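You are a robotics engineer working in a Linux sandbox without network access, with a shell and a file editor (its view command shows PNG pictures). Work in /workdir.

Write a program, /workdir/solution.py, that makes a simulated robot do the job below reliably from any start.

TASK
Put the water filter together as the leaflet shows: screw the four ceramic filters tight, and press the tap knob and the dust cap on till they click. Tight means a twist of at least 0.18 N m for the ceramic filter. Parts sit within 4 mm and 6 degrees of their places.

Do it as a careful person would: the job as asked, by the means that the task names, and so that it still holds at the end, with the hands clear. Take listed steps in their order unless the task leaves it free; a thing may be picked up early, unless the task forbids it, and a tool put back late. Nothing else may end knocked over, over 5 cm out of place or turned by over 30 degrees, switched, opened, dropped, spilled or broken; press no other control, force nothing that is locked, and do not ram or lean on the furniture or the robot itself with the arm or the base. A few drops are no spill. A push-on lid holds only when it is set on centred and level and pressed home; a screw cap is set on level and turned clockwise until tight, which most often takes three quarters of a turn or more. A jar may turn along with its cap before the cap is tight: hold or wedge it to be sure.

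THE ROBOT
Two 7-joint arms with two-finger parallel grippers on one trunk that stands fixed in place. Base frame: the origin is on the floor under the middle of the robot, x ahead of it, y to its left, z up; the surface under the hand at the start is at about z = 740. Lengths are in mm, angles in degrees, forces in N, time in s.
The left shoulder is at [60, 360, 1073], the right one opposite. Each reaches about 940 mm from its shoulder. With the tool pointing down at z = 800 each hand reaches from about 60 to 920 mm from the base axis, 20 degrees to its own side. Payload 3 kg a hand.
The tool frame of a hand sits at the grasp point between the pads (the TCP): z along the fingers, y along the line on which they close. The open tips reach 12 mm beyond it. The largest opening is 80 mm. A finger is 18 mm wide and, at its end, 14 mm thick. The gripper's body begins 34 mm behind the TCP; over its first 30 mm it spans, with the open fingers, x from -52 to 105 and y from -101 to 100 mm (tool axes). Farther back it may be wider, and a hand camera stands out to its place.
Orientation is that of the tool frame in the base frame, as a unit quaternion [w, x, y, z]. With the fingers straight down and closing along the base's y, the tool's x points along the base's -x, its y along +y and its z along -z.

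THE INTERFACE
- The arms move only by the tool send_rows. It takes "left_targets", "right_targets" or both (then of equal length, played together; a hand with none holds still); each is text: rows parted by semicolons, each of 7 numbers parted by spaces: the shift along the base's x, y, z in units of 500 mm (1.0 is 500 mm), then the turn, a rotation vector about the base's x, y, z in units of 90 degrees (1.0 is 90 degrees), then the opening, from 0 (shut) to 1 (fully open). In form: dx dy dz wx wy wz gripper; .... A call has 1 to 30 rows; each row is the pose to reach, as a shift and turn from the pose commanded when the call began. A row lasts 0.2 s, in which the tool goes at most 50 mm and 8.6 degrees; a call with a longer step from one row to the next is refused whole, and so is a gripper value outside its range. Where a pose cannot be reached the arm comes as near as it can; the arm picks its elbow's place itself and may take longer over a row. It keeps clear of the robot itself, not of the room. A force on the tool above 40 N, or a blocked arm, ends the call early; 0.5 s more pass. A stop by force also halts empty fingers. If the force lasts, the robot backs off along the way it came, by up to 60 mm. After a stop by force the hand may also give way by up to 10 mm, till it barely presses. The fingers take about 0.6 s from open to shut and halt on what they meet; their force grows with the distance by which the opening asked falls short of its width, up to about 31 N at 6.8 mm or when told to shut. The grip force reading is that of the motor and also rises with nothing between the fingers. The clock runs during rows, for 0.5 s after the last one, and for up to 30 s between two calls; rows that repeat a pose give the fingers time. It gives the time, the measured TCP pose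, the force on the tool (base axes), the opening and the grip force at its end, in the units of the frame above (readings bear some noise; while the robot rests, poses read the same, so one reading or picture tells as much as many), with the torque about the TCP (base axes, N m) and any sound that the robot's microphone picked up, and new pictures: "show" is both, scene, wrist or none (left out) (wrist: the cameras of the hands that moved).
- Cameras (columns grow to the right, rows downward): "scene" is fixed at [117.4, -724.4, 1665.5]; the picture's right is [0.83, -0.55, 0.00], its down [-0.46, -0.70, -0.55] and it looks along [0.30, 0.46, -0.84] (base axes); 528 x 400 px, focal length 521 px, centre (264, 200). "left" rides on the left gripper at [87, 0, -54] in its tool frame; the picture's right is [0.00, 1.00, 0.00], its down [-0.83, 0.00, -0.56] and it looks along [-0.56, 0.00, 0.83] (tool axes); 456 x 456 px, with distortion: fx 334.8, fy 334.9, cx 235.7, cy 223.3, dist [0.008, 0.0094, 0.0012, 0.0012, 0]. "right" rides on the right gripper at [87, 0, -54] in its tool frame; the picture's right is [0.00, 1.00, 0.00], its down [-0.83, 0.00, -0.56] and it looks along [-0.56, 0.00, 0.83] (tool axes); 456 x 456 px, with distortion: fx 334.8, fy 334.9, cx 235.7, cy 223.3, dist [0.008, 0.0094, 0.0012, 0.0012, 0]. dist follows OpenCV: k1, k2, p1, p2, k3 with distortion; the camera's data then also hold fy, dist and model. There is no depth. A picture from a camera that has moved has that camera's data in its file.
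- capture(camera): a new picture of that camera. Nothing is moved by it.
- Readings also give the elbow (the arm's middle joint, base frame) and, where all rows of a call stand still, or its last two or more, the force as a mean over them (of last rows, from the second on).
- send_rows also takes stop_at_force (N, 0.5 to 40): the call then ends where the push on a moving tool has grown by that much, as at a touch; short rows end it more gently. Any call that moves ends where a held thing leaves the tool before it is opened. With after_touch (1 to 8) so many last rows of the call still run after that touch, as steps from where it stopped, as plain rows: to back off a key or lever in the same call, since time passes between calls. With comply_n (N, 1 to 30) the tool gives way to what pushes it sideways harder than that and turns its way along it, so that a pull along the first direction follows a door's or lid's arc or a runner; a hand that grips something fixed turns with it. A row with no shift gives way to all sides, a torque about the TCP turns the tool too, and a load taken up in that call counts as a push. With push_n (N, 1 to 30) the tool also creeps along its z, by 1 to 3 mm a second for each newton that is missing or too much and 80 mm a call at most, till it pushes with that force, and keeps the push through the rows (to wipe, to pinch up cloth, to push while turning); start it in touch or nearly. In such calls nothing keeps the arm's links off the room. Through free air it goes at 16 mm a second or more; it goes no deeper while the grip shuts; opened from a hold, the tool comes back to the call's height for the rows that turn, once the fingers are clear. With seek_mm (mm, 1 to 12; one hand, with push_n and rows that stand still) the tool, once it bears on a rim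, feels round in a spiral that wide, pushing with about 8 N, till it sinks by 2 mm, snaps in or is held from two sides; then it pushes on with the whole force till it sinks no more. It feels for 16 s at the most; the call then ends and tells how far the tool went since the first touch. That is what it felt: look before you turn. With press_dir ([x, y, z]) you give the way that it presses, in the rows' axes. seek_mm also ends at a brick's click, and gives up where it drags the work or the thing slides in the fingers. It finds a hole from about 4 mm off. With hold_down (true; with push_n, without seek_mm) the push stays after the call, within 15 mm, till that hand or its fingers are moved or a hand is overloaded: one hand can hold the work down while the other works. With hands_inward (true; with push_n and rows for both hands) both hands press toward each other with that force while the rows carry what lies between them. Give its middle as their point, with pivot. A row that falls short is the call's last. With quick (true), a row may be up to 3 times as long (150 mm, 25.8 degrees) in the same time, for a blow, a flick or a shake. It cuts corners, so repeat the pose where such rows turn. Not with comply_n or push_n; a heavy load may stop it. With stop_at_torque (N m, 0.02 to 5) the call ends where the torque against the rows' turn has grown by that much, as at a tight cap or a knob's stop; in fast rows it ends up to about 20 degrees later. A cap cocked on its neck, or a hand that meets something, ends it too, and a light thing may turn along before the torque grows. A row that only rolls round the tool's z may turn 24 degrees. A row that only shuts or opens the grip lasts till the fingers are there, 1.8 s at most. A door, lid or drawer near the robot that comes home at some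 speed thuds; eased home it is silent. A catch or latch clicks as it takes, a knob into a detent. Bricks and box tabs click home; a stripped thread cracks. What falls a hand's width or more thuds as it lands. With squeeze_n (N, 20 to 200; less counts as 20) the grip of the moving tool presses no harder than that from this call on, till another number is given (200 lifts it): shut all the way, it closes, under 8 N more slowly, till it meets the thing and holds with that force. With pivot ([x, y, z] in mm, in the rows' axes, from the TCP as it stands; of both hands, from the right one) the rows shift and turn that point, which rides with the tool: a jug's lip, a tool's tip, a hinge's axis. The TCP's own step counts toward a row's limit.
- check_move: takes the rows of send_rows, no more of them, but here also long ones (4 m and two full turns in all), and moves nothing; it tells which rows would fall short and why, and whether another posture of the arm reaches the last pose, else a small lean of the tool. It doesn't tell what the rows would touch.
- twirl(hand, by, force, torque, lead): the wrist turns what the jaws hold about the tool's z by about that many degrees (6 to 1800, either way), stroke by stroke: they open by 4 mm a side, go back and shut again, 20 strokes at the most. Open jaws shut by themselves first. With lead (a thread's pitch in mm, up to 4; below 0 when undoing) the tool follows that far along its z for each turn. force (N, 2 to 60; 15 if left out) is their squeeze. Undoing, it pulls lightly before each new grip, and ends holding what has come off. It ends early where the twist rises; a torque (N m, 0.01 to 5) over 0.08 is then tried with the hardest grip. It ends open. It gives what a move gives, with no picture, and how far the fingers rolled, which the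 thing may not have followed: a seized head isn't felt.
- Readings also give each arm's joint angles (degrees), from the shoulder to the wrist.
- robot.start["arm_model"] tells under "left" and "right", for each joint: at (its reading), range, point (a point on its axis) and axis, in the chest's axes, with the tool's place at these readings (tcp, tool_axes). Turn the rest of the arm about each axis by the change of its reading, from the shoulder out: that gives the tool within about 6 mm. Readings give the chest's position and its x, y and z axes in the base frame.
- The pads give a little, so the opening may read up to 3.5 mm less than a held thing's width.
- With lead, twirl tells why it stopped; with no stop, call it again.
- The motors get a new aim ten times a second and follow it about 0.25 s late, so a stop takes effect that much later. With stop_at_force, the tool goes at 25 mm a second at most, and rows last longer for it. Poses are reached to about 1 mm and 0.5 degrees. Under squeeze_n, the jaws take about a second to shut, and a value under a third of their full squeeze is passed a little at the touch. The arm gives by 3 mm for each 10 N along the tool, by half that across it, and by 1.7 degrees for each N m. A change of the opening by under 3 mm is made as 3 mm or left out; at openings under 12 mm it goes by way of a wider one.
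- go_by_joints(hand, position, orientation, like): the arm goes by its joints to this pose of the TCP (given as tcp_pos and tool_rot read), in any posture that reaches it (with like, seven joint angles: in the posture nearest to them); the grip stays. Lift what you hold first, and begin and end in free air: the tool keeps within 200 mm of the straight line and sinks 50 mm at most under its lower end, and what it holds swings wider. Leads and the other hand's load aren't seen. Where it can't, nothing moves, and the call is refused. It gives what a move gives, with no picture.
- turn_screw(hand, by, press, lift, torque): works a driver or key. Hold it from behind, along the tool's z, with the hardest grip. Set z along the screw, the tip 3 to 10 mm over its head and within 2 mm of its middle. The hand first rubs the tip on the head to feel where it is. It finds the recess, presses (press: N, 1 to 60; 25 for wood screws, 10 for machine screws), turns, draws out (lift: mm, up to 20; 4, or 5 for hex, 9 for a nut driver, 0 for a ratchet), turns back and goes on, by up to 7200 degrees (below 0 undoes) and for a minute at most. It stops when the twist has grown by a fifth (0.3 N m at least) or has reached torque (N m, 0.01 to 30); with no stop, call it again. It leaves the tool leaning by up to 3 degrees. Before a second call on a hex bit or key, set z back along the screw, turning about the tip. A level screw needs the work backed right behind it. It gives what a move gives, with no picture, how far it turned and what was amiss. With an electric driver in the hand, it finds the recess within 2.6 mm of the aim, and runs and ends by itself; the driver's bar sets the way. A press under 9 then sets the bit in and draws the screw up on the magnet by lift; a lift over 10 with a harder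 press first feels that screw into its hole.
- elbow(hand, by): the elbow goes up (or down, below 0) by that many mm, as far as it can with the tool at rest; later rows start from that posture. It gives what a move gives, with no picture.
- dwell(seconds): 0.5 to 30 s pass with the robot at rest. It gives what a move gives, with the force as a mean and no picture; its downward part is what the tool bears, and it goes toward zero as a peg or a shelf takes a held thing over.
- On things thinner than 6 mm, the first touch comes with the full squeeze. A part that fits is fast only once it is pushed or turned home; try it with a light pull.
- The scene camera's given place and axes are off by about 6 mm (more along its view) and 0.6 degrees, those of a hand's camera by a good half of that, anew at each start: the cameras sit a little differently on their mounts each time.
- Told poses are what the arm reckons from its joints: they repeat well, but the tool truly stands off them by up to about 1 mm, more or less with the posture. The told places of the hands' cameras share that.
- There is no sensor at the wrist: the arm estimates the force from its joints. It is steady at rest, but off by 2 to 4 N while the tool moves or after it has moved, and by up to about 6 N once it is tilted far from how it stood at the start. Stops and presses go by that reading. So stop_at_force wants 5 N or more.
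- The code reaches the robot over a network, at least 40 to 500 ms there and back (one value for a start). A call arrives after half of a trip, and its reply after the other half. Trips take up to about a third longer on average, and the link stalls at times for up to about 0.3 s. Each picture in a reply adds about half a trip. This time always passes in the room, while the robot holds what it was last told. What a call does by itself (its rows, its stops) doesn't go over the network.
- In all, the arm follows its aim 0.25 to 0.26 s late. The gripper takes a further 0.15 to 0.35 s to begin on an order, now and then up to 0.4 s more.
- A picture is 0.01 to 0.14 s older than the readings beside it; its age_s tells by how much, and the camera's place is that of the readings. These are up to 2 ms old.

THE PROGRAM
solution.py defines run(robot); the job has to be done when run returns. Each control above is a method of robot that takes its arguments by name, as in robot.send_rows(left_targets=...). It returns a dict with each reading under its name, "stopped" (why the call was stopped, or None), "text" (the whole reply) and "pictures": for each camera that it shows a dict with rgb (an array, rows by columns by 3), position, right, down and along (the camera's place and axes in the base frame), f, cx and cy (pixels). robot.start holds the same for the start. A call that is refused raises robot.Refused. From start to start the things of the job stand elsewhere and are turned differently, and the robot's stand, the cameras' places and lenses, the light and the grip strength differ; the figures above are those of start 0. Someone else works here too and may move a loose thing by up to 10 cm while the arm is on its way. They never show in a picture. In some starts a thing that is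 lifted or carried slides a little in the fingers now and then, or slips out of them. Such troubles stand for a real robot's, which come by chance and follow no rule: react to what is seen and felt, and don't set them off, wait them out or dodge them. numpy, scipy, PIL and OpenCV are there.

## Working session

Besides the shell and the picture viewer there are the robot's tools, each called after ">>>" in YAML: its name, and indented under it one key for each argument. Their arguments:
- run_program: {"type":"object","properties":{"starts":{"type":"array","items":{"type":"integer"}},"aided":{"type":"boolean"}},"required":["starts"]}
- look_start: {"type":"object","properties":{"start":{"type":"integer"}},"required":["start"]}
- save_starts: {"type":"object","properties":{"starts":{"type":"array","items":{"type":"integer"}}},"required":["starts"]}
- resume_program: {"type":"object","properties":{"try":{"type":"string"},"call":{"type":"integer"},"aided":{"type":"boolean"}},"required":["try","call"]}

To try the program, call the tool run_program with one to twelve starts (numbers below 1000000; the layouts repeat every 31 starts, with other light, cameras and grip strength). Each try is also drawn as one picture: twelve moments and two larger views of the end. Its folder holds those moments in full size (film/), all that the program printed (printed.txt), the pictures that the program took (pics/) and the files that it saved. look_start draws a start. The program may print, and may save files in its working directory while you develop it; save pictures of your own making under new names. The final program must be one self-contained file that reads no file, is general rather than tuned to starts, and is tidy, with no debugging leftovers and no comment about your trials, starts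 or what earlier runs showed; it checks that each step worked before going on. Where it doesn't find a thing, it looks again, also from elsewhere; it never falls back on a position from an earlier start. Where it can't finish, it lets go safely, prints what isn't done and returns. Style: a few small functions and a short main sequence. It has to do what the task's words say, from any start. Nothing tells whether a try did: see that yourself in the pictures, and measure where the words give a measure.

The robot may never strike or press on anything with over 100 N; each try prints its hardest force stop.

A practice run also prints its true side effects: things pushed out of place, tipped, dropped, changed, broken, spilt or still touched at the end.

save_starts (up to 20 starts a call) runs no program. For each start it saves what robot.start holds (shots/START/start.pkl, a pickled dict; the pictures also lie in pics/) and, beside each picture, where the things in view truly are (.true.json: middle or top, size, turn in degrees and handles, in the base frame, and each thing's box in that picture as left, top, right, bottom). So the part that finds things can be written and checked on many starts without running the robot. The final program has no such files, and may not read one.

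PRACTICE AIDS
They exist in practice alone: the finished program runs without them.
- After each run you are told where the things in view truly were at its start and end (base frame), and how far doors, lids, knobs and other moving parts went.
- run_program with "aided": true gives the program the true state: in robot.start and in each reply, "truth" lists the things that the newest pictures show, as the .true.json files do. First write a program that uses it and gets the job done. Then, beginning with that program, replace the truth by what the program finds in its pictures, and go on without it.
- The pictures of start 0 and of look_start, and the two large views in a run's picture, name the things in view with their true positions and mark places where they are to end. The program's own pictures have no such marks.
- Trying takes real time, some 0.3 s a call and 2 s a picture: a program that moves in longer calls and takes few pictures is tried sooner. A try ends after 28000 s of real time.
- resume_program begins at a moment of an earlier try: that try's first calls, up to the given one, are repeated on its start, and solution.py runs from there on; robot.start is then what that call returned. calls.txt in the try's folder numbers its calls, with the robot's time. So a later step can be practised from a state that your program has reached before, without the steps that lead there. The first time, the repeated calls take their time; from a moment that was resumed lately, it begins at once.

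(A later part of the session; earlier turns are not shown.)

>>> run_program:
  starts: [323,324,325,326,327,349]

```text
start 323: the program ran to its end; ended at 717 s after 271 calls; force stops 0; side effects: none; picture: runs/051_start323/film.png
truly, at the start (base frame, mm): steel filter tank middle [522.0, 120.0, 819.0], turned -90.0 degrees; black cartridge middle [336.0, 62.0, 789.0], turned -90.0 degrees; beige cartridge middle [316.0, 4.0, 789.0], turned 4.0 degrees; blue filter plate middle [645.0, 386.0, 769.0], turned 100.0 degrees; red rubber washer middle [626.0, -206.0, 753.0], turned 139.0 degrees; red rubber washer middle [315.0, -153.0, 753.0], turned -118.0 degrees; red rubber washer middle [568.0, -21.0, 753.0], turned 156.0 degrees; red rubber washer middle [354.0, -396.0, 744.0], turned -129.0 degrees; clear upper tank middle [576.0, 603.0, 796.0], turned -75.0 degrees; blue filter lid middle [383.0, 427.0, 762.0], turned 92.0 degrees; white filler cup middle [383.0, 204.0, 762.0], turned -163.0 degrees; yellow felt plug middle [329.0, 572.0, 766.0], turned -18.0 degrees; red tap knob middle [387.0, 71.0, 762.0], turned -77.0 degrees; ceramic filter middle [426.0, -55.0, 767.0], turned -159.0 degrees; ceramic filter middle [525.0, -125.0, 767.0], turned -107.0 degrees; ceramic filter middle [477.0, -304.0, 767.0], turned 107.0 degrees
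truly, at the end (base frame, mm): steel filter tank middle [463.0, 60.0, 819.0], turned -90.0 degrees; black cartridge middle [336.0, 62.0, 789.0], turned -90.0 degrees; beige cartridge middle [316.0, 4.0, 789.0], turned 4.0 degrees; blue filter plate middle [645.0, 386.0, 769.0], turned 100.0 degrees; red rubber washer middle [626.0, -206.0, 753.0], turned 139.0 degrees; red rubber washer middle [315.0, -153.0, 753.0], turned -118.0 degrees; red rubber washer middle [354.0, -396.0, 744.0], turned -129.0 degrees; clear upper tank middle [576.0, 603.0, 796.0], turned -75.0 degrees; blue filter lid middle [383.0, 427.0, 762.0], turned 92.0 degrees; white filler cup middle [383.0, 204.0, 762.0], turned -163.0 degrees; yellow felt plug middle [329.0, 572.0, 766.0], turned -18.0 degrees; red tap knob middle [389.0, 71.0, 762.0], turned 12.0 degrees; ceramic filter middle [427.0, -54.0, 767.0], turned -159.0 degrees; ceramic filter middle [525.0, -123.0, 768.0], turned -107.0 degrees; ceramic filter middle [477.0, -302.0, 768.0], turned 108.0 degrees; ceramic filter middle [631.0, -287.0, 768.0], turned 141.0 degrees
Trouble: the hand did not get to the black
Trouble: the knob could not be gripped where it was
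Trouble: the knob could not be gripped where it was
Trouble: the knob could not be gripped where it was
Trouble: the knob could not be gripped where it was
Trouble: the knob could not be gripped where it was
Trouble: the knob could not be gripped where it was
Trouble: the knob could not be gripped where it was
Not done: the step 'mount' kept failing; knob not mounted; beige not mounted; black not mounted; plate not mounted; washer not mounted; washer not mounted; washer not mounted; washer not mounted; filter not mounted; filter not mounted; filter not mounted; filter not mounted; clear not mounted; lid not mounted; cup not mounted; plug not mounted; cap not mounted

start 324: the program ran to its end; ended at 1883 s after 867 calls; force stops 0; side effects: none; picture: runs/051_start324/film.png
truly, at the start (base frame, mm): steel filter tank middle [472.0, 70.0, 819.0], turned -90.0 degrees; black cartridge middle [257.0, -333.0, 789.0], turned -74.0 degrees; beige cartridge middle [327.0, 49.0, 789.0], turned 120.0 degrees; blue filter plate middle [609.0, 261.0, 769.0], turned -81.0 degrees; red rubber washer middle [409.0, -78.0, 753.0], turned 101.0 degrees; red rubber washer middle [319.0, -413.0, 744.0], turned -172.0 degrees; red rubber washer middle [555.0, -103.0, 753.0], turned -35.0 degrees; red rubber washer middle [268.0, -255.0, 753.0], turned -28.0 degrees; clear upper tank middle [534.0, 550.0, 796.0], turned 28.0 degrees; blue filter lid middle [342.0, 360.0, 762.0], turned -90.0 degrees; white filler cup middle [463.0, 208.0, 762.0], turned 58.0 degrees; yellow felt plug middle [475.0, 323.0, 766.0], turned -10.0 degrees; red tap knob middle [535.0, -40.0, 762.0], turned -121.0 degrees; ceramic filter middle [391.0, 183.0, 767.0], turned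 93.0 degrees; ceramic filter middle [463.0, -343.0, 767.0], turned -5.0 degrees; ceramic filter middle [527.0, -359.0, 767.0], turned -151.0 degrees
truly, at the end (base frame, mm): steel filter tank middle [471.0, 72.0, 819.0], turned -92.0 degrees; blue filter plate middle [490.0, 71.0, 902.0], turned -103.0 degrees; red rubber washer middle [512.0, 36.0, 897.0], turned -133.0 degrees; clear upper tank middle [534.0, 551.0, 796.0], turned 28.0 degrees; blue filter lid middle [342.0, 360.0, 762.0], turned -90.0 degrees; white filler cup middle [482.0, 214.0, 762.0], turned 87.0 degrees; yellow felt plug middle [475.0, 324.0, 766.0], turned -10.0 degrees; red tap knob middle [390.0, 75.0, 831.0], turned 95.0 degrees; ceramic filter middle [465.0, 168.0, 767.0], turned 81.0 degrees; ceramic filter middle [525.0, 94.0, 941.0], turned -151.0 degrees; ceramic filter middle [467.0, 107.0, 941.0], turned -137.0 degrees; ceramic filter middle [454.0, 48.0, 941.0], turned -125.0 degrees; black dust cap middle [320.0, -169.0, 759.0], turned 8.0 degrees
Trouble: the knob is not where it was
Trouble: the black does not sit as it should
Trouble: the washer is not where it was
Trouble: the filter could not be gripped where it was
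Trouble: the filter could not be gripped where it was
Trouble: the filter could not be gripped where it was
Trouble: the filter could not be gripped where it was
Trouble: the filter could not be gripped where it was
Trouble: the filter could not be gripped where it was
Trouble: the filter could not be gripped where it was
Trouble: the filter could not be gripped where it was
Not done: the step 'mount' kept failing; filter not mounted; clear not mounted; lid not mounted; cup not mounted; plug not mounted; cap not mounted

start 325: the program ran to its end; ended at 1668 s after 845 calls; force stops 2, the hardest at 40 N; side effects: none; picture: runs/051_start325/film.png
truly, at the start (base frame, mm): steel filter tank middle [522.0, 70.0, 819.0], turned -90.0 degrees; black cartridge middle [500.0, -112.0, 789.0], turned 57.0 degrees; beige cartridge middle [537.0, -450.0, 780.0], turned 176.0 degrees; blue filter plate middle [568.0, 260.0, 769.0], turned -90.0 degrees; red rubber washer middle [646.0, -253.0, 753.0], turned 8.0 degrees; red rubber washer middle [430.0, -457.0, 744.0], turned 172.0 degrees; red rubber washer middle [354.0, -159.0, 753.0], turned 148.0 degrees; clear upper tank middle [621.0, 458.0, 798.0], turned -134.0 degrees; blue filter lid middle [392.0, 360.0, 762.0], turned -90.0 degrees; white filler cup middle [333.0, -25.0, 762.0], turned -108.0 degrees; yellow felt plug middle [400.0, 526.0, 766.0], turned 58.0 degrees; red tap knob middle [578.0, -282.0, 762.0], turned 69.0 degrees; ceramic filter middle [423.0, -44.0, 768.0], turned -108.0 degrees; ceramic filter middle [530.0, -411.0, 759.0], turned 89.0 degrees; ceramic filter middle [589.0, -343.0, 768.0], turned -17.0 degrees; ceramic filter middle [332.0, -340.0, 768.0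], turned 80.0 degrees
truly, at the end (base frame, mm): steel filter tank middle [523.0, 70.0, 819.0], turned -93.0 degrees; blue filter plate middle [542.0, 70.0, 902.0], turned -92.0 degrees; red rubber washer middle [570.0, 39.0, 897.0], turned 46.0 degrees; red rubber washer middle [573.0, 98.0, 897.0], turned -10.0 degrees; red rubber washer middle [510.0, 42.0, 897.0], turned 158.0 degrees; clear upper tank middle [543.0, 71.0, 942.0], turned 148.0 degrees; blue filter lid middle [541.0, 70.0, 997.0], turned -122.0 degrees; white filler cup middle [541.0, 69.0, 1010.0], turned -128.0 degrees; yellow felt plug middle [540.0, 69.0, 1018.0], turned -8.0 degrees; red tap knob middle [443.0, 74.0, 831.0], turned 177.0 degrees; ceramic filter middle [571.0, 39.0, 941.0], turned -130.0 degrees; ceramic filter middle [573.0, 99.0, 941.0], turned -26.0 degrees; ceramic filter middle [513.0, 101.0, 941.0], turned -100.0 degrees; ceramic filter middle [511.0, 41.0, 941.0], turned -82.0 degrees; black dust cap middle [541.0, 69.0, 1034.0], turned -83.0 degrees; green painted board middle [480.0, 71.0, 744.0], turned -90.0 degrees
Trouble: the washer is not where it was
The water filter is put together.

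start 326: the program ran to its end; ended at 1759 s after 806 calls; force stops 0; side effects: none; picture: runs/051_start326/film.png
truly, at the start (base frame, mm): steel filter tank middle [522.0, 20.0, 819.0], turned -90.0 degrees; black cartridge middle [317.0, 42.0, 789.0], turned -55.0 degrees; beige cartridge middle [305.0, -195.0, 789.0], turned 161.0 degrees; blue filter plate middle [583.0, 192.0, 769.0], turned 2.0 degrees; red rubber washer middle [532.0, -161.0, 753.0], turned 86.0 degrees; red rubber washer middle [315.0, -365.0, 753.0], turned 162.0 degrees; red rubber washer middle [325.0, -65.0, 753.0], turned -16.0 degrees; red rubber washer middle [423.0, -178.0, 753.0], turned 123.0 degrees; clear upper tank middle [505.0, 492.0, 797.0], turned -177.0 degrees; blue filter lid middle [392.0, 310.0, 762.0], turned -90.0 degrees; white filler cup middle [411.0, 184.0, 762.0], turned -157.0 degrees; yellow felt plug middle [333.0, 508.0, 757.0], turned -39.0 degrees; red tap knob middle [355.0, -476.0, 753.0], turned 109.0 degrees; ceramic filter middle [388.0, -298.0, 768.0], turned -5.0 degrees; ceramic filter middle [538.0, -250.0, 768.0], turned -13.0 degrees; ceramic filter middle [489.0, -493.0, 759.0], turned -146.0 degrees
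truly, at the end (base frame, mm): steel filter tank middle [522.0, 27.0, 819.0], turned -94.0 degrees; blue filter plate middle [541.0, 27.0, 902.0], turned -4.0 degrees; red rubber washer middle [568.0, -5.0, 897.0], turned -99.0 degrees; red rubber washer middle [509.0, -1.0, 897.0], turned -65.0 degrees; red rubber washer middle [573.0, 54.0, 897.0], turned 101.0 degrees; clear upper tank middle [541.0, 27.0, 942.0], turned 74.0 degrees; blue filter lid middle [541.0, 27.0, 997.0], turned -124.0 degrees; white filler cup middle [540.0, 26.0, 1010.0], turned -161.0 degrees; yellow felt plug middle [541.0, 26.0, 1018.0], turned 168.0 degrees; red tap knob middle [442.0, 33.0, 831.0], turned 145.0 degrees; ceramic filter middle [573.0, 55.0, 941.0], turned -96.0 degrees; ceramic filter middle [513.0, 59.0, 941.0], turned -159.0 degrees; ceramic filter middle [568.0, -5.0, 941.0], turned 53.0 degrees; ceramic filter middle [508.0, -1.0, 941.0], turned -132.0 degrees; black dust cap middle [540.0, 26.0, 1034.0], turned -153.0 degrees; green painted board middle [480.0, 21.0, 744.0], turned -90.0 degrees
The water filter is put together.

start 327: the program ran to its end; ended at 1749 s after 841 calls; force stops 1, the hardest at 40 N; side effects: none; picture: runs/051_start327/film.png
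truly, at the start (base frame, mm): steel filter tank middle [572.0, 20.0, 819.0], turned -90.0 degrees; black cartridge middle [389.0, -154.0, 789.0], turned -165.0 degrees; beige cartridge middle [483.0, -239.0, 789.0], turned 99.0 degrees; blue filter plate middle [661.0, 210.0, 769.0], turned 9.0 degrees; red rubber washer middle [523.0, -100.0, 753.0], turned -66.0 degrees; red rubber washer middle [343.0, -253.0, 750.0], turned -32.0 degrees; red rubber washer middle [593.0, -162.0, 753.0], turned 129.0 degrees; red rubber washer middle [451.0, -506.0, 744.0], turned 77.0 degrees; clear upper tank middle [618.0, 504.0, 796.0], turned 172.0 degrees; blue filter lid middle [419.0, 389.0, 762.0], turned -11.0 degrees; white filler cup middle [411.0, 90.0, 762.0], turned 146.0 degrees; yellow felt plug middle [364.0, 167.0, 766.0], turned -93.0 degrees; red tap knob middle [557.0, -469.0, 753.0], turned 126.0 degrees; ceramic filter middle [369.0, -58.0, 767.0], turned -145.0 degrees; ceramic filter middle [653.0, -91.0, 767.0], turned -85.0 degrees; ceramic filter middle [387.0, -315.0, 767.0], turned 72.0 degrees
truly, at the end (base frame, mm): steel filter tank middle [570.0, 22.0, 819.0], turned -93.0 degrees; blue filter plate middle [588.0, 22.0, 902.0], turned -2.0 degrees; red rubber washer middle [557.0, -7.0, 897.0], turned -82.0 degrees; red rubber washer middle [617.0, -9.0, 897.0], turned 99.0 degrees; red rubber washer middle [620.0, 50.0, 897.0], turned 150.0 degrees; clear upper tank middle [588.0, 22.0, 942.0], turned 81.0 degrees; blue filter lid middle [588.0, 22.0, 997.0], turned -118.0 degrees; white filler cup middle [589.0, 20.0, 1010.0], turned 145.0 degrees; yellow felt plug middle [589.0, 21.0, 1018.0], turned -78.0 degrees; red tap knob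 middle [490.0, 26.0, 831.0], turned 146.0 degrees; ceramic filter middle [557.0, -7.0, 941.0], turned -99.0 degrees; ceramic filter middle [617.0, -9.0, 941.0], turned 113.0 degrees; ceramic filter middle [619.0, 51.0, 941.0], turned -110.0 degrees; ceramic filter middle [559.0, 53.0, 941.0], turned -126.0 degrees; black dust cap middle [589.0, 20.0, 1034.0], turned 127.0 degrees; green painted board middle [530.0, 20.0, 744.0], turned -90.0 degrees
Trouble: the plug is not where it was
The water filter is put together.

start 349: the program ran to its end; ended at 1803 s after 809 calls; force stops 1, the hardest at 40 N; side effects: none; picture: runs/051_start349/film.png
truly, at the start (base frame, mm): steel filter tank middle [481.0, 0.0, 819.0], turned 177.0 degrees; black cartridge middle [383.0, -174.0, 789.0], turned -157.0 degrees; beige cartridge middle [263.0, -4.0, 789.0], turned -130.0 degrees; blue filter plate middle [518.0, 210.0, 769.0], turned -90.0 degrees; red rubber washer middle [613.0, 86.0, 752.0], turned 90.0 degrees; red rubber washer middle [254.0, -315.0, 753.0], turned -113.0 degrees; red rubber washer middle [345.0, -252.0, 753.0], turned -4.0 degrees; red rubber washer middle [486.0, -289.0, 753.0], turned 12.0 degrees; clear upper tank middle [548.0, 415.0, 798.0], turned -114.0 degrees; blue filter lid middle [342.0, 310.0, 762.0], turned -90.0 degrees; white filler cup middle [374.0, 187.0, 762.0], turned 176.0 degrees; yellow felt plug middle [338.0, 521.0, 757.0], turned -77.0 degrees; red tap knob middle [264.0, -94.0, 762.0], turned -21.0 degrees; ceramic filter middle [381.0, -317.0, 767.0], turned -81.0 degrees; ceramic filter middle [417.0, -443.0, 767.0], turned 5.0 degrees; ceramic filter middle [426.0, -234.0, 768.0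], turned 177.0 degrees
truly, at the end (base frame, mm): steel filter tank middle [482.0, 3.0, 819.0], turned 175.0 degrees; blue filter plate middle [482.0, -14.0, 902.0], turned -94.0 degrees; red rubber washer middle [449.0, -41.0, 897.0], turned -34.0 degrees; red rubber washer middle [509.0, -46.0, 897.0], turned -44.0 degrees; red rubber washer middle [514.0, 14.0, 897.0], turned 59.0 degrees; clear upper tank middle [481.0, -13.0, 942.0], turned -177.0 degrees; blue filter lid middle [481.0, -14.0, 997.0], turned -125.0 degrees; white filler cup middle [481.0, -15.0, 1010.0], turned 157.0 degrees; yellow felt plug middle [482.0, -15.0, 1018.0], turned -157.0 degrees; ceramic filter middle [449.0, -41.0, 941.0], turned -153.0 degrees; ceramic filter middle [514.0, 14.0, 941.0], turned -133.0 degrees; ceramic filter middle [509.0, -46.0, 941.0], turned -144.0 degrees; ceramic filter middle [454.0, 19.0, 941.0], turned -126.0 degrees; black dust cap middle [481.0, -15.0, 1034.0], turned -155.0 degrees; green painted board middle [430.0, 20.0, 744.0], turned -90.0 degrees
Trouble: the filter slipped
The water filter is put together.
```

View /workdir/runs/051_start323/film.png

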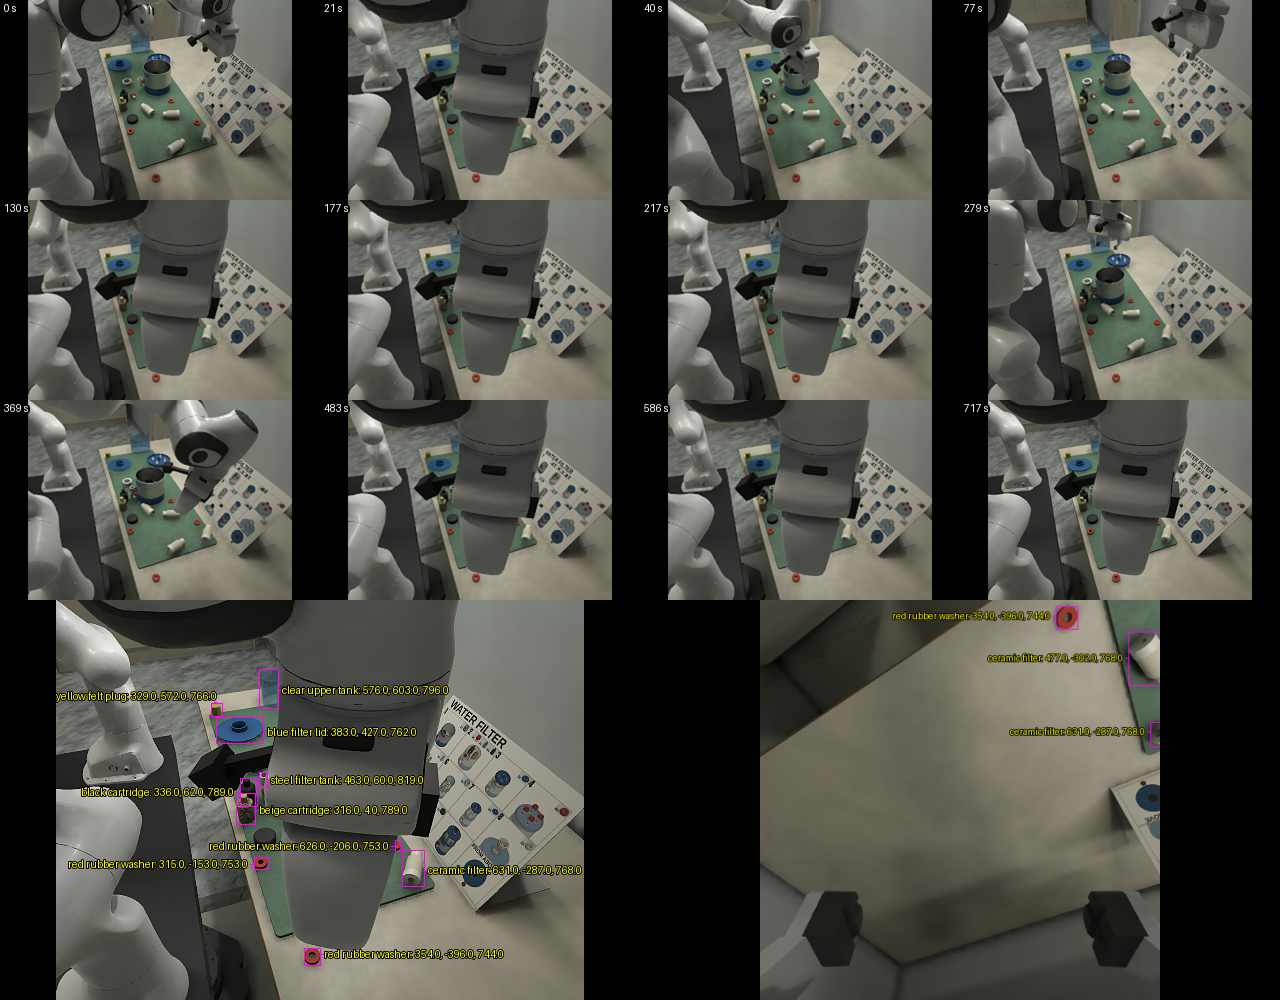

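View /workdir/runs/051_start324/film.png

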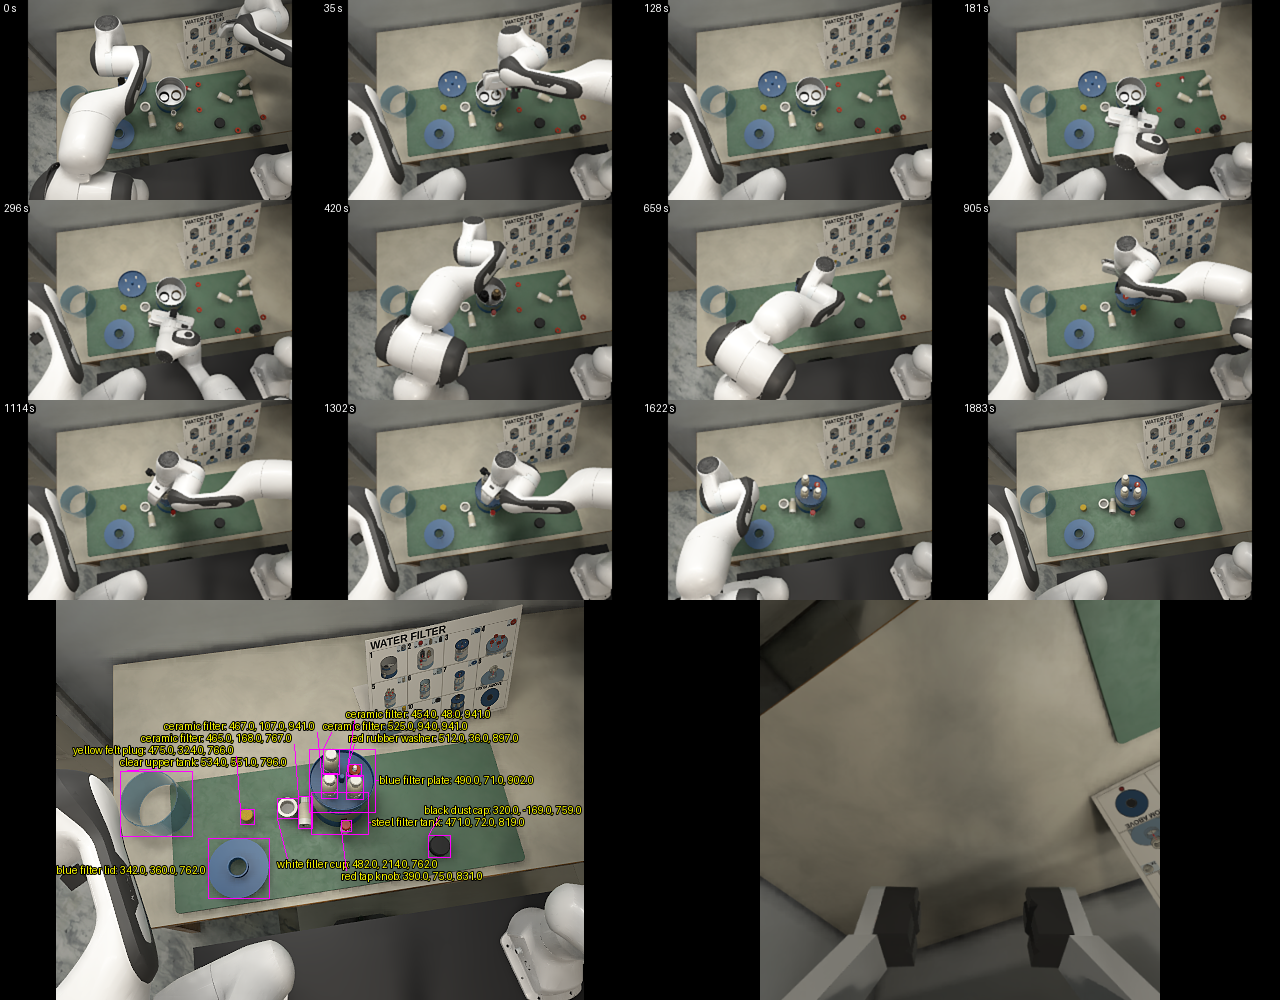

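```bash
cd /workdir; cat src/g_survey.py; sed -n '/^FINGER/,/^class Linkage/p' src/d_arm.py; awk '{printf "%s:%s ", $1, substr($4,1,4)}' runs/051_start323/calls.txt; cat tmp/sheet.py
```

```text
# ---------------------------------------------------------------- finding things

ASIDE = (0, 25, -25, 45, -45, 10, -10, 35)  # each new attempt at a step looks from another direction


def look_round(arm, aims):
    """The views that the arm gets of the aims, each (point, distance, azimuth, elevation)."""
    arm.other.park()
    views = []
    for aim in aims:
        try:
            views.append(arm.look_at(*aim))
        except Trouble as trouble:
            print("One view is left out:", trouble)
    return views


def sweep(arms):
    """Views of the whole mat and its surroundings."""
    middle, aside, views = arms[0].scene.mat.T[:3, 3], ASIDE[arms[0].scene.mishaps], []
    for arm in arms:
        views += look_round(arm, [(middle + (x, y * arm.sign, 0), 400, azimuth * arm.sign + aside, elevation) for x, y, azimuth, elevation in
                                  ((0, 460, 0, 80), (110, 400, 10, 55), (-20, 270, 0, 85), (110, 220, -15, 55), (0, 50, 0, 80))])
    return views


def calibrate(arm, tank):
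    """Finds the tilt of the arm's camera from views all round the tank. Gives these views."""
    aside = ASIDE[arm.scene.mishaps] - 35 * arm.sign
    views = look_round(arm, [(tank.middle + 20 * Z, 250, azimuth + aside, elevation)
                             for azimuth, elevation in ((-80, 66), (0, 50), (80, 66), (0, 85))])
    if len(views) < 3:
        raise Trouble(f"the {arm.side} hand cannot look round the tank")
    for windows, tilting in (((12, 8, 5), False), ((8, 5, 4, 3, 2, 2, 1.5), True)):
        fit(tank, tank.T, [5, 5, 0.3, 0.1, 0.1, 5], views, (), windows, calibrate=tilting)
    log("calibration", arm.side, agreement(tank, views), (arm.camera.pads - PADS).round(2), arm.camera.tilt.round(2))
    if agreement(tank, views) < 0.4:
        raise Trouble(f"the {arm.side} camera could not be calibrated on the tank")
    return views


def survey(arms):
    """Finds the mat, the leaflet, the tank and the loose parts."""
    scene, aside = arms[0].scene, ASIDE[arms[0].scene.mishaps]
    views = [view for arm in arms for view in look_round(arm, [([540, 260 * arm.sign, MAT], 540, aside, 75)])]
    scene.mat = find_mat(views)
    views += sweep(arms[::-1])
    for arm in arms:
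        arm.camera.find_pads([view for view in views if view.camera is arm.camera])
    scene.fixtures = find_leaflet(views, scene.mat)
    scene.find_tank(views)
    views += [view for arm in arms for view in calibrate(arm, scene.stack[0])]
    scene.mat = find_mat(views)
    scene.fixtures = find_leaflet(views, scene.mat) or scene.fixtures
    scene.update(views)
FINGER = np.array(spheres(3, (-6, 0, 6), (3, 7, 11), (9, 3, -3, -8)) + [(0, 12, -15, 9), (0, 17, -23, 9), (0, 17, -30, 10)])
PALM = np.array(spheres(10, (-9, 9), np.linspace(-91, 91, 15), (-44,)) + spheres(22, (0,), np.linspace(-80, 80, 9), (-62, -85))
                + spheres(11, (-41,), (-7, 7), (-51, -62, -73)) + spheres(46, (0,), (0,), (-145, -185, -225))
                + [(90, 0, -61, 23), (65, 0, -73, 10), (45, 0, -83, 10), (0, -65, -122, 28), (0, 80, -112, 20)])


def hand_spheres(opening):
    finger = FINGER + [0, opening / 2, 0, 0]
    return np.r_[finger, finger * [1, -1, 1, 1], PALM]


def placed(poses, balls):
    """The spheres (x, y, z, radius), carried by each of the poses."""
    centres = balls[:, :3] @ poses[:, :3, :3].transpose(0, 2, 1) + poses[:, None, :3, 3]
    return np.dstack([centres, np.broadcast_to(balls[:, 3], centres.shape[:2])])


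class Linkage:
1:go_b 2:go_b 3:capt 4:go_b 5:go_b 6:capt 7:go_b 8:capt 9:go_b 10:capt 11:go_b 12:capt 13:go_b 14:capt 15:go_b 16:capt 17:go_b 18:go_b 19:capt 20:go_b 21:capt 22:go_b 23:capt 24:go_b 25:capt 26:go_b 27:capt 28:go_b 29:capt 30:go_b 31:go_b 32:capt 33:go_b 34:go_b 35:capt 36:go_b 37:go_b 38:capt 39:go_b 40:go_b 41:go_b 42:go_b 43:capt 44:go_b 45:go_b 46:capt 47:go_b 48:go_b 49:capt 50:go_b 51:go_b 52:capt 53:send 54:go_b 55:go_b 56:capt 57:send 58:capt 59:send 60:send 61:send 62:send 63:go_b 64:capt 65:go_b 66:capt 67:go_b 68:capt 69:go_b 70:capt 71:send 72:send 73:send 74:go_b 75:go_b 76:capt 77:go_b 78:go_b 79:capt 80:go_b 81:go_b 82:capt 83:go_b 84:go_b 85:capt 86:send 87:send 88:send 89:go_b 90:capt 91:go_b 92:capt 93:go_b 94:go_b 95:go_b 96:go_b 97:capt 98:go_b 99:go_b 100:go_b 101:go_b 102:go_b 103:capt 104:go_b 105:go_b 106:capt 107:go_b 108:capt 109:go_b 110:capt 111:go_b 112:capt 113:go_b 114:capt 115:go_b 116:go_b 117:go_b 118:capt 119:go_b 120:capt 121:go_b 122:capt 123:go_b 124:capt 125:go_b 126:capt 127:send 128:send 129:send 130:go_b 131:go_b 132:go_b 133:capt 134:go_b 135:go_b 136:capt 137:go_b 138:capt 139:go_b 140:capt 141:go_b 142:go_b 143:capt 144:go_b 145:capt 146:go_b 147:capt 148:go_b 149:capt 150:go_b 151:capt 152:go_b 153:go_b 154:go_b 155:capt 156:go_b 157:capt 158:go_b 159:capt 160:go_b 161:capt 162:go_b 163:capt 164:send 165:send 166:send 167:go_b 168:capt 169:go_b 170:capt 171:go_b 172:go_b 173:capt 174:go_b 175:capt 176:go_b 177:go_b 178:capt 179:go_b 180:capt 181:go_b 182:capt 183:go_b 184:capt 185:go_b 186:capt 187:go_b 188:go_b 189:go_b 190:capt 191:go_b 192:capt 193:go_b 194:capt 195:go_b 196:capt 197:go_b 198:capt 199:send 200:send 201:send 202:go_b 203:go_b 204:capt 205:go_b 206:capt 207:go_b 208:go_b 209:capt 210:go_b 211:capt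 212:go_b 213:go_b 214:capt 215:go_b 216:capt 217:go_b 218:capt 219:go_b 220:capt 221:go_b 222:capt 223:go_b 224:go_b 225:capt 226:go_b 227:capt 228:go_b 229:capt 230:go_b 231:capt 232:go_b 233:capt 234:send 235:send 236:send 237:go_b 238:capt 239:go_b 240:capt 241:go_b 242:go_b 243:capt 244:go_b 245:capt 246:go_b 247:go_b 248:capt 249:go_b 250:capt 251:go_b 252:capt 253:go_b 254:capt 255:go_b 256:capt 257:go_b 258:go_b 259:capt 260:go_b 261:capt 262:go_b 263:capt 264:go_b 265:capt 266:go_b 267:capt 268:send 269:send 270:send 271:go_b import sys,glob,json,cv2,numpy as np
run,a,b=sys.argv[1],int(sys.argv[2]),int(sys.argv[3]);size=int(sys.argv[4]) if len(sys.argv)>4 else 220;cols=1400//size
fs=sorted([f for f in glob.glob(f'/workdir/runs/{run}/pics/*.png') if 'scene' not in f and a<=int(f.split('/')[-1].split('_')[0])<=b],key=lambda f:int(f.split('/')[-1].split('_')[0]))
T=[]
for f in fs:
    im=cv2.resize(cv2.imread(f),(size,size),interpolation=cv2.INTER_AREA);cv2.putText(im,f.split('/')[-1][:-4],(4,16),0,.5,(0,255,255),2);T.append(im)
T+=[np.zeros_like(T[0])]*(-len(T)%cols)
cv2.imwrite('/workdir/tmp/a.png',np.vstack([np.hstack(T[i:i+cols]) for i in range(0,len(T),cols)]));print(len(fs))
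```

```bash
cd /workdir; cat tmp/mock.py; cat tmp/mocktest.py; cat tmp/griptest.py | head -50; awk 'NR>620{printf "%s:%s:%s ", $1, int($2), substr($4,1,4)}' runs/051_start324/calls.txt; ls shots | tr '\n' ' '
```

```text
import sys,pickle,glob,json,copy
import numpy as np
from scipy.spatial.transform import Rotation
class Mock:
    class Refused(Exception): pass
    def __init__(s,G,layout):
        s.G=G;s.start=pickle.load(open(f'/workdir/shots/{layout}/start.pkl','rb'));s.o={k:v for k,v in s.start.items()};s.n=0
        s.L={h:G['Linkage'](s.start,h) for h in('left','right')};s.width={'left':0,'right':0}
    def T(s,h): return s.G['pose'](s.o[h+'_tcp_pos'],Rotation.from_quat(s.o[h+'_tool_rot'],scalar_first=True).as_matrix())
    def set(s,h,T,q):
        q,ok=s.L[h].solve(T[None],np.array([q],float))
        if not ok[0]: print('   mock: unreachable',h,T[:3,3].round(),q.round())
        s.o[h+'_tcp_pos']=T[:3,3].tolist();s.o[h+'_tool_rot']=Rotation.from_matrix(T[:3,:3]).as_quat(scalar_first=True).tolist();s.o[h+'_joint angles']=q[0].tolist()
    def go_by_joints(s,hand,position,orientation,like):
        s.n+=1;s.set(hand,s.G['pose'](position,Rotation.from_quat(orientation,scalar_first=True).as_matrix()),like);return dict(s.o)
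    def send_rows(s,**k):
        s.n+=1
        for h in('left','right'):
            if h+'_targets' in k:
                R=np.array([[float(x) for x in r.split()] for r in k[h+'_targets'].split(';')]);r=R[-1]
                D=np.diff(np.r_[np.zeros((1,7)),R],axis=0)
                if len(R)>30 or np.linalg.norm(D[:,:3],axis=1).max()*500>50 or np.linalg.norm(D[:,3:6],axis=1).max()*90>8.6: raise s.Refused('rows')
                s.set(h,s.G['moved'](s.T(h),r[:3]*500,r[3:6]*90),s.o[h+'_joint angles']);s.o[h+'_opening']=max(r[6]*80,s.width[h])
        return dict(s.o)
    def capture(s,camera):
        p=dict(s.start['pictures'][camera]);return dict(pictures={camera:p})
import runpy,sys,os,glob,json,pickle,time,traceback
sys.path.insert(0,'/workdir/tmp')
from mock import *
import vlib,t4
def one(L):
    os.makedirs(f'/tmp/mk/{L}',exist_ok=True);os.chdir(f'/tmp/mk/{L}')
    G={};exec(compile(open('/workdir/tmp/mocksol.py').read(),'solution.py','exec'),G)
    def survey(arms):
        sc=arms[0].scene;G['ARMS'][:]=arms;s=t4.layout(L)[0]
        sc.mat=G['Block'](s.mat.T,s.mat.half);sc.fixtures=[G['Block'](b.T,b.half) for b in s.fixtures];sc.stack=[G['Part'](p.kind,p.T) for p in s.stack];sc.loose=[G['Part'](p.kind,p.T) for p in s.loose]
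        if os.environ.get('SNAP'): G['restore'](pickle.load(open(os.environ['SNAP'],'rb')),arms)
        n=lambda k,P:sum(p.kind==k for p in P)
        G['SEATS'][:]=[seat for i,seat in enumerate(G['SEATS']) if n(seat.kind,G['SEATS'][:i+1])<=n(seat.kind,sc.loose) and (seat.base=='tank' or n(seat.base,sc.loose))]
        G['SEATS'][:]=[seat for seat in G['SEATS'] if seat.base=='tank' or n(seat.base,G['SEATS'])]
        G['SEATS'][:]=[seat for seat in G['SEATS'] if seat.base=='tank' or n(seat.base,G['SEATS'])]
        if len(G['SEATS'])<17: print('only',len(G['SEATS']))
    G['survey']=survey;G['Arm'].view=lambda s:type('V',(),{})();G['agreement']=lambda *a:.8;G['refine']=lambda *a,**k:.8;G['grade']=lambda *a,**k:.8;G['hook']=lambda r:None
    G['screw']=G['press']=G['square']=G['centre']=G['inspect']=lambda *a:True;G['Scene'].locate=lambda *a:True;G['Scene'].settle=lambda *a,**k:.8;G['Scene'].update=lambda *a:None;G['checkpoint']=lambda *a:None
    m=Mock(G,L);oldpick=G['take'];oldrel=G['release']
    def pick(plan): m.width[plan.arm.side]=plan.width-.2;oldpick(plan)
    def rel(arm): m.width[arm.side]=0;return oldrel(arm)
    old=G['Arm'].travel
    def travel(a,goal,q):
        try: old(a,goal,q)
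        except G['Trouble']:
            print('  noway',a.side,a.q.round(),a.tool[:3,3].round(),q.round(),goal[:3,3].round());pickle.dump((G['snapshot'](m),a.side,[(b.q,b.tool,b.opening) for b in G['ARMS']],goal,q),open('/tmp/mk/noway.pkl','wb'));raise
    G['Arm'].travel=travel
    G['take']=pick;G['release']=rel;t0=time.process_time()
    G['run'](m);print('layout',L,m.n,'calls','%.0f s'%(time.process_time()-t0),flush=True)
for L in sys.argv[1:]: one(int(L))

def mount(arms,seat):
    scene=arms[0].scene
    part=min([p for p in scene.loose if p.kind=='washer'],key=lambda p:np.linalg.norm(p.middle-(587,-372,744)))
    plan=pick_plans(arms[0],part)[0];arm=plan.arm;arm.other.park()
    arm.grip(plan.opening);arm.travel(backed(part.T@plan.grip,plan.look),plan.q);views=[arm.view()]
    scene.settle(part,views,snap=False);arm.land(backed(part.T@plan.grip,30),10);views.append(arm.view());scene.settle(part,views,snap=False)
    print('washer z',part.T[2,3],'offset',arm.offset)
    goal=part.T@plan.grip
    for dz in (3,2,1,0,2,1,0):
        for ask in (26.8,26.8,26):
            arm.grip(plan.opening);r=arm.land(moved(goal,dz*Z),10);out=[]
            for k in range(2):
                r=arm.grip(ask);out+=[arm.opening,r['right_grip_force'],(r['stopped'] or '')[-40:]]
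            print(dz,ask,'z %.1f'%arm.tool[2,3],*out)
            arm.grip(plan.opening);arm.slide(backed(goal,10))
    raise KeyError
621:1312:send 622:1313:send 623:1314:send 624:1316:send 625:1319:send 626:1320:send 627:1322:send 628:1322:send 629:1324:send 630:1327:send 631:1327:capt 632:1328:send 633:1328:capt 634:1342:go_b 635:1345:go_b 636:1348:send 637:1351:go_b 638:1352:go_b 639:1354:go_b 640:1358:send 641:1359:send 642:1360:send 643:1362:send 644:1364:send 645:1367:go_b 646:1369:go_b 647:1371:go_b 648:1371:capt 649:1374:go_b 650:1374:capt 651:1377:go_b 652:1378:go_b 653:1378:capt 654:1382:go_b 655:1382:capt 656:1407:send 657:1411:go_b 658:1413:go_b 659:1415:go_b 660:1416:go_b 661:1420:send 662:1422:send 663:1423:send 664:1425:send 665:1428:send 666:1430:go_b 667:1432:go_b 668:1432:capt 669:1435:go_b 670:1435:capt 671:1438:go_b 672:1439:go_b 673:1439:capt 674:1442:go_b 675:1442:capt 676:1461:send 677:1462:send 678:1465:send 679:1468:go_b 680:1468:capt 681:1471:go_b 682:1471:capt 683:1474:go_b 684:1476:go_b 685:1478:go_b 686:1480:go_b 687:1482:go_b 688:1484:go_b 689:1485:go_b 690:1486:capt 691:1490:go_b 692:1492:go_b 693:1494:go_b 694:1496:go_b 695:1498:go_b 696:1499:capt 697:1505:go_b 698:1506:go_b 699:1509:go_b 700:1509:capt 701:1512:go_b 702:1512:capt 703:1515:go_b 704:1515:capt 705:1518:go_b 706:1518:capt 707:1521:go_b 708:1521:capt 709:1525:go_b 710:1528:go_b 711:1528:capt 712:1531:go_b 713:1531:capt 714:1533:go_b 715:1533:capt 716:1535:go_b 717:1535:capt 718:1538:go_b 719:1538:capt 720:1563:send 721:1565:send 722:1567:send 723:1570:go_b 724:1572:go_b 725:1574:go_b 726:1574:capt 727:1577:go_b 728:1578:go_b 729:1579:capt 730:1582:go_b 731:1582:go_b 732:1583:capt 733:1585:go_b 734:1586:capt 735:1591:go_b 736:1594:go_b 737:1594:capt 738:1597:go_b 739:1597:capt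 740:1600:go_b 741:1600:capt 742:1602:go_b 743:1602:capt 744:1604:go_b 745:1604:capt 746:1607:go_b 747:1609:go_b 748:1613:go_b 749:1613:capt 750:1615:go_b 751:1615:capt 752:1618:go_b 753:1618:capt 754:1621:go_b 755:1621:capt 756:1625:go_b 757:1625:capt 758:1656:send 759:1657:send 760:1660:send 761:1663:go_b 762:1663:capt 763:1666:go_b 764:1666:capt 765:1669:go_b 766:1670:go_b 767:1670:capt 768:1673:go_b 769:1673:capt 770:1679:go_b 771:1681:go_b 772:1685:go_b 773:1685:capt 774:1687:go_b 775:1687:capt 776:1689:go_b 777:1689:capt 778:1693:go_b 779:1693:capt 780:1696:go_b 781:1696:capt 782:1699:go_b 783:1701:go_b 784:1701:capt 785:1703:go_b 786:1704:capt 787:1706:go_b 788:1706:capt 789:1708:go_b 790:1708:capt 791:1711:go_b 792:1711:capt 793:1729:send 794:1730:send 795:1732:send 796:1735:go_b 797:1736:go_b 798:1736:capt 799:1740:go_b 800:1741:go_b 801:1741:capt 802:1743:go_b 803:1743:capt 804:1746:go_b 805:1747:capt 806:1752:go_b 807:1754:go_b 808:1754:capt 809:1757:go_b 810:1757:capt 811:1759:go_b 812:1759:capt 813:1761:go_b 814:1761:capt 815:1764:go_b 816:1764:capt 817:1767:go_b 818:1770:go_b 819:1771:capt 820:1774:go_b 821:1774:capt 822:1776:go_b 823:1777:capt 824:1779:go_b 825:1779:capt 826:1782:go_b 827:1782:capt 828:1803:send 829:1805:send 830:1807:send 831:1810:go_b 832:1810:capt 833:1812:go_b 834:1812:capt 835:1814:go_b 836:1816:go_b 837:1817:go_b 838:1817:capt 839:1820:go_b 840:1820:capt 841:1825:go_b 842:1827:go_b 843:1829:go_b 844:1830:capt 845:1832:go_b 846:1832:capt 847:1834:go_b 848:1834:capt 849:1837:go_b 850:1837:capt 851:1840:go_b 852:1840:capt 853:1844:go_b 854:1846:go_b 855:1846:capt 856:1849:go_b 857:1849:capt 858:1851:go_b 859:1851:capt 860:1853:go_b 861:1853:capt 862:1856:go_b 863:1856:capt 864:1875:send 865:1876:send 866:1879:send 867:1882:go_b 0 1 10 11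 12 13 14 15 16 17 18 19 2 20 21 22 23 24 25 26 27 28 29 3 30 4 5 6 7 8 9 
```

```bash
cd /workdir; export OMP_NUM_THREADS=1 OPENBLAS_NUM_THREADS=1; cat tmp/t4.py | head -40; python tmp/sheet.py 051_start324 740 900 230; ls runs/051_start324/pics | grep png | tail -75 | head -30 | tr '\n' ' '
```

```text
from vlib import *
import time,os
np.set_printoptions(suppress=True,linewidth=170,precision=1)
def log(*a): pass
def layout(L):
    class R: start=pickle.load(open(f'/workdir/shots/{L}/start.pkl','rb'))
    T=[]
    for f in glob.glob(f'/workdir/shots/{L}/pics/*.true.json'):
        t=json.load(open(f));T+=t if isinstance(t,list) else t.get('things',t)
    P=truthparts(T);sc=Scene();tank=[p for p in P if p.kind=='tank'][0];sc.stack=[tank];sc.loose=[p for p in P if p is not tank];
    foot=tank.T[0,3]-60+180+45;n=np.array([-.866,0,.5]);sc.fixtures=[Block(pose([foot,-310,TABLE],np.c_[-Y,np.cross(n,-Y),n])@pose([0,140,-98]),[250,180,100])]
    sc.mat=Block(pose([tank.T[0,3]-60,tank.T[1,3],TABLE]),[180,460,9])
    rng=np.random.default_rng(L+int(os.environ.get('SEED',0)))
    for p in sc.loose:
        if p.tilt>60 and (p.kind=='knob' or 'SEED' in os.environ): p.T=resting(p.kind,turn(Z,90*rng.integers(4))@p.T[:3,:3],p.middle)
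        low=p.T[2,3]+p.shape.lowest(p.T[:3,:3]);p.T[2,3]+=(TABLE if sc.mat.distance(p.middle*[1,1,0]+Z*745)>0 else MAT)-low
        if 15<p.tilt<60 and p.kind=='washer':
            d=p.middle-sc.mat.T[:3,3];out=X*np.sign(d[0]) if abs(abs(d[0])-180)<abs(abs(d[1])-460) else Y*np.sign(d[1])
            R_=turn(np.cross(Z,out),p.tilt);e=sc.mat.T[:3,3]+out*(180 if out[0] else 460);c=p.middle.copy();c+=out*((e-c)@out+4)
            p.T=resting('washer',R_,np.r_[c[:2],TABLE])
    arms=Arm(R,'right',sc),Arm(R,'left',sc);arms[0].other,arms[1].other=arms[1],arms[0]
    return sc,arms
if __name__=='__main__':
  for L in map(int,sys.argv[1:]):
    sc,arms=layout(L)
    for p in sc.loose:
        d=np.hypot(p.middle[0]-60,abs(p.middle[1])-360)
        if d<300:
            t0=time.time();out=[]
            for a in sorted(arms,key=lambda a:-a.sign*p.middle[1]):
                pl=pick_plans(a,p)
                out.append(pl and (round(float(pl[0].cost),1),int(angle((p.T@pl[0].grip)[:3,2],-Z)),pl[0].look,pl[0].q.round().astype(int).tolist()))
            print(L,p.kind,int(d),int(angle(p.axis,Z)),*out,'%.1fs'%(time.time()-t0))
57
711_left.png 724_left.png 726_left.png 729_left.png 731_left.png 737_left.png 739_left.png 747_left.png 753_left.png 757_right.png 759_right.png 761_right.png 763_right.png 765_right.png 768_left.png 770_left.png 772_left.png 774_left.png 777_left.png 784_left.png 787_left.png 790_left.png 792_left.png 795_right.png 797_right.png 799_right.png 801_right.png 803_right.png 807_left.png 809_left.png 
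```

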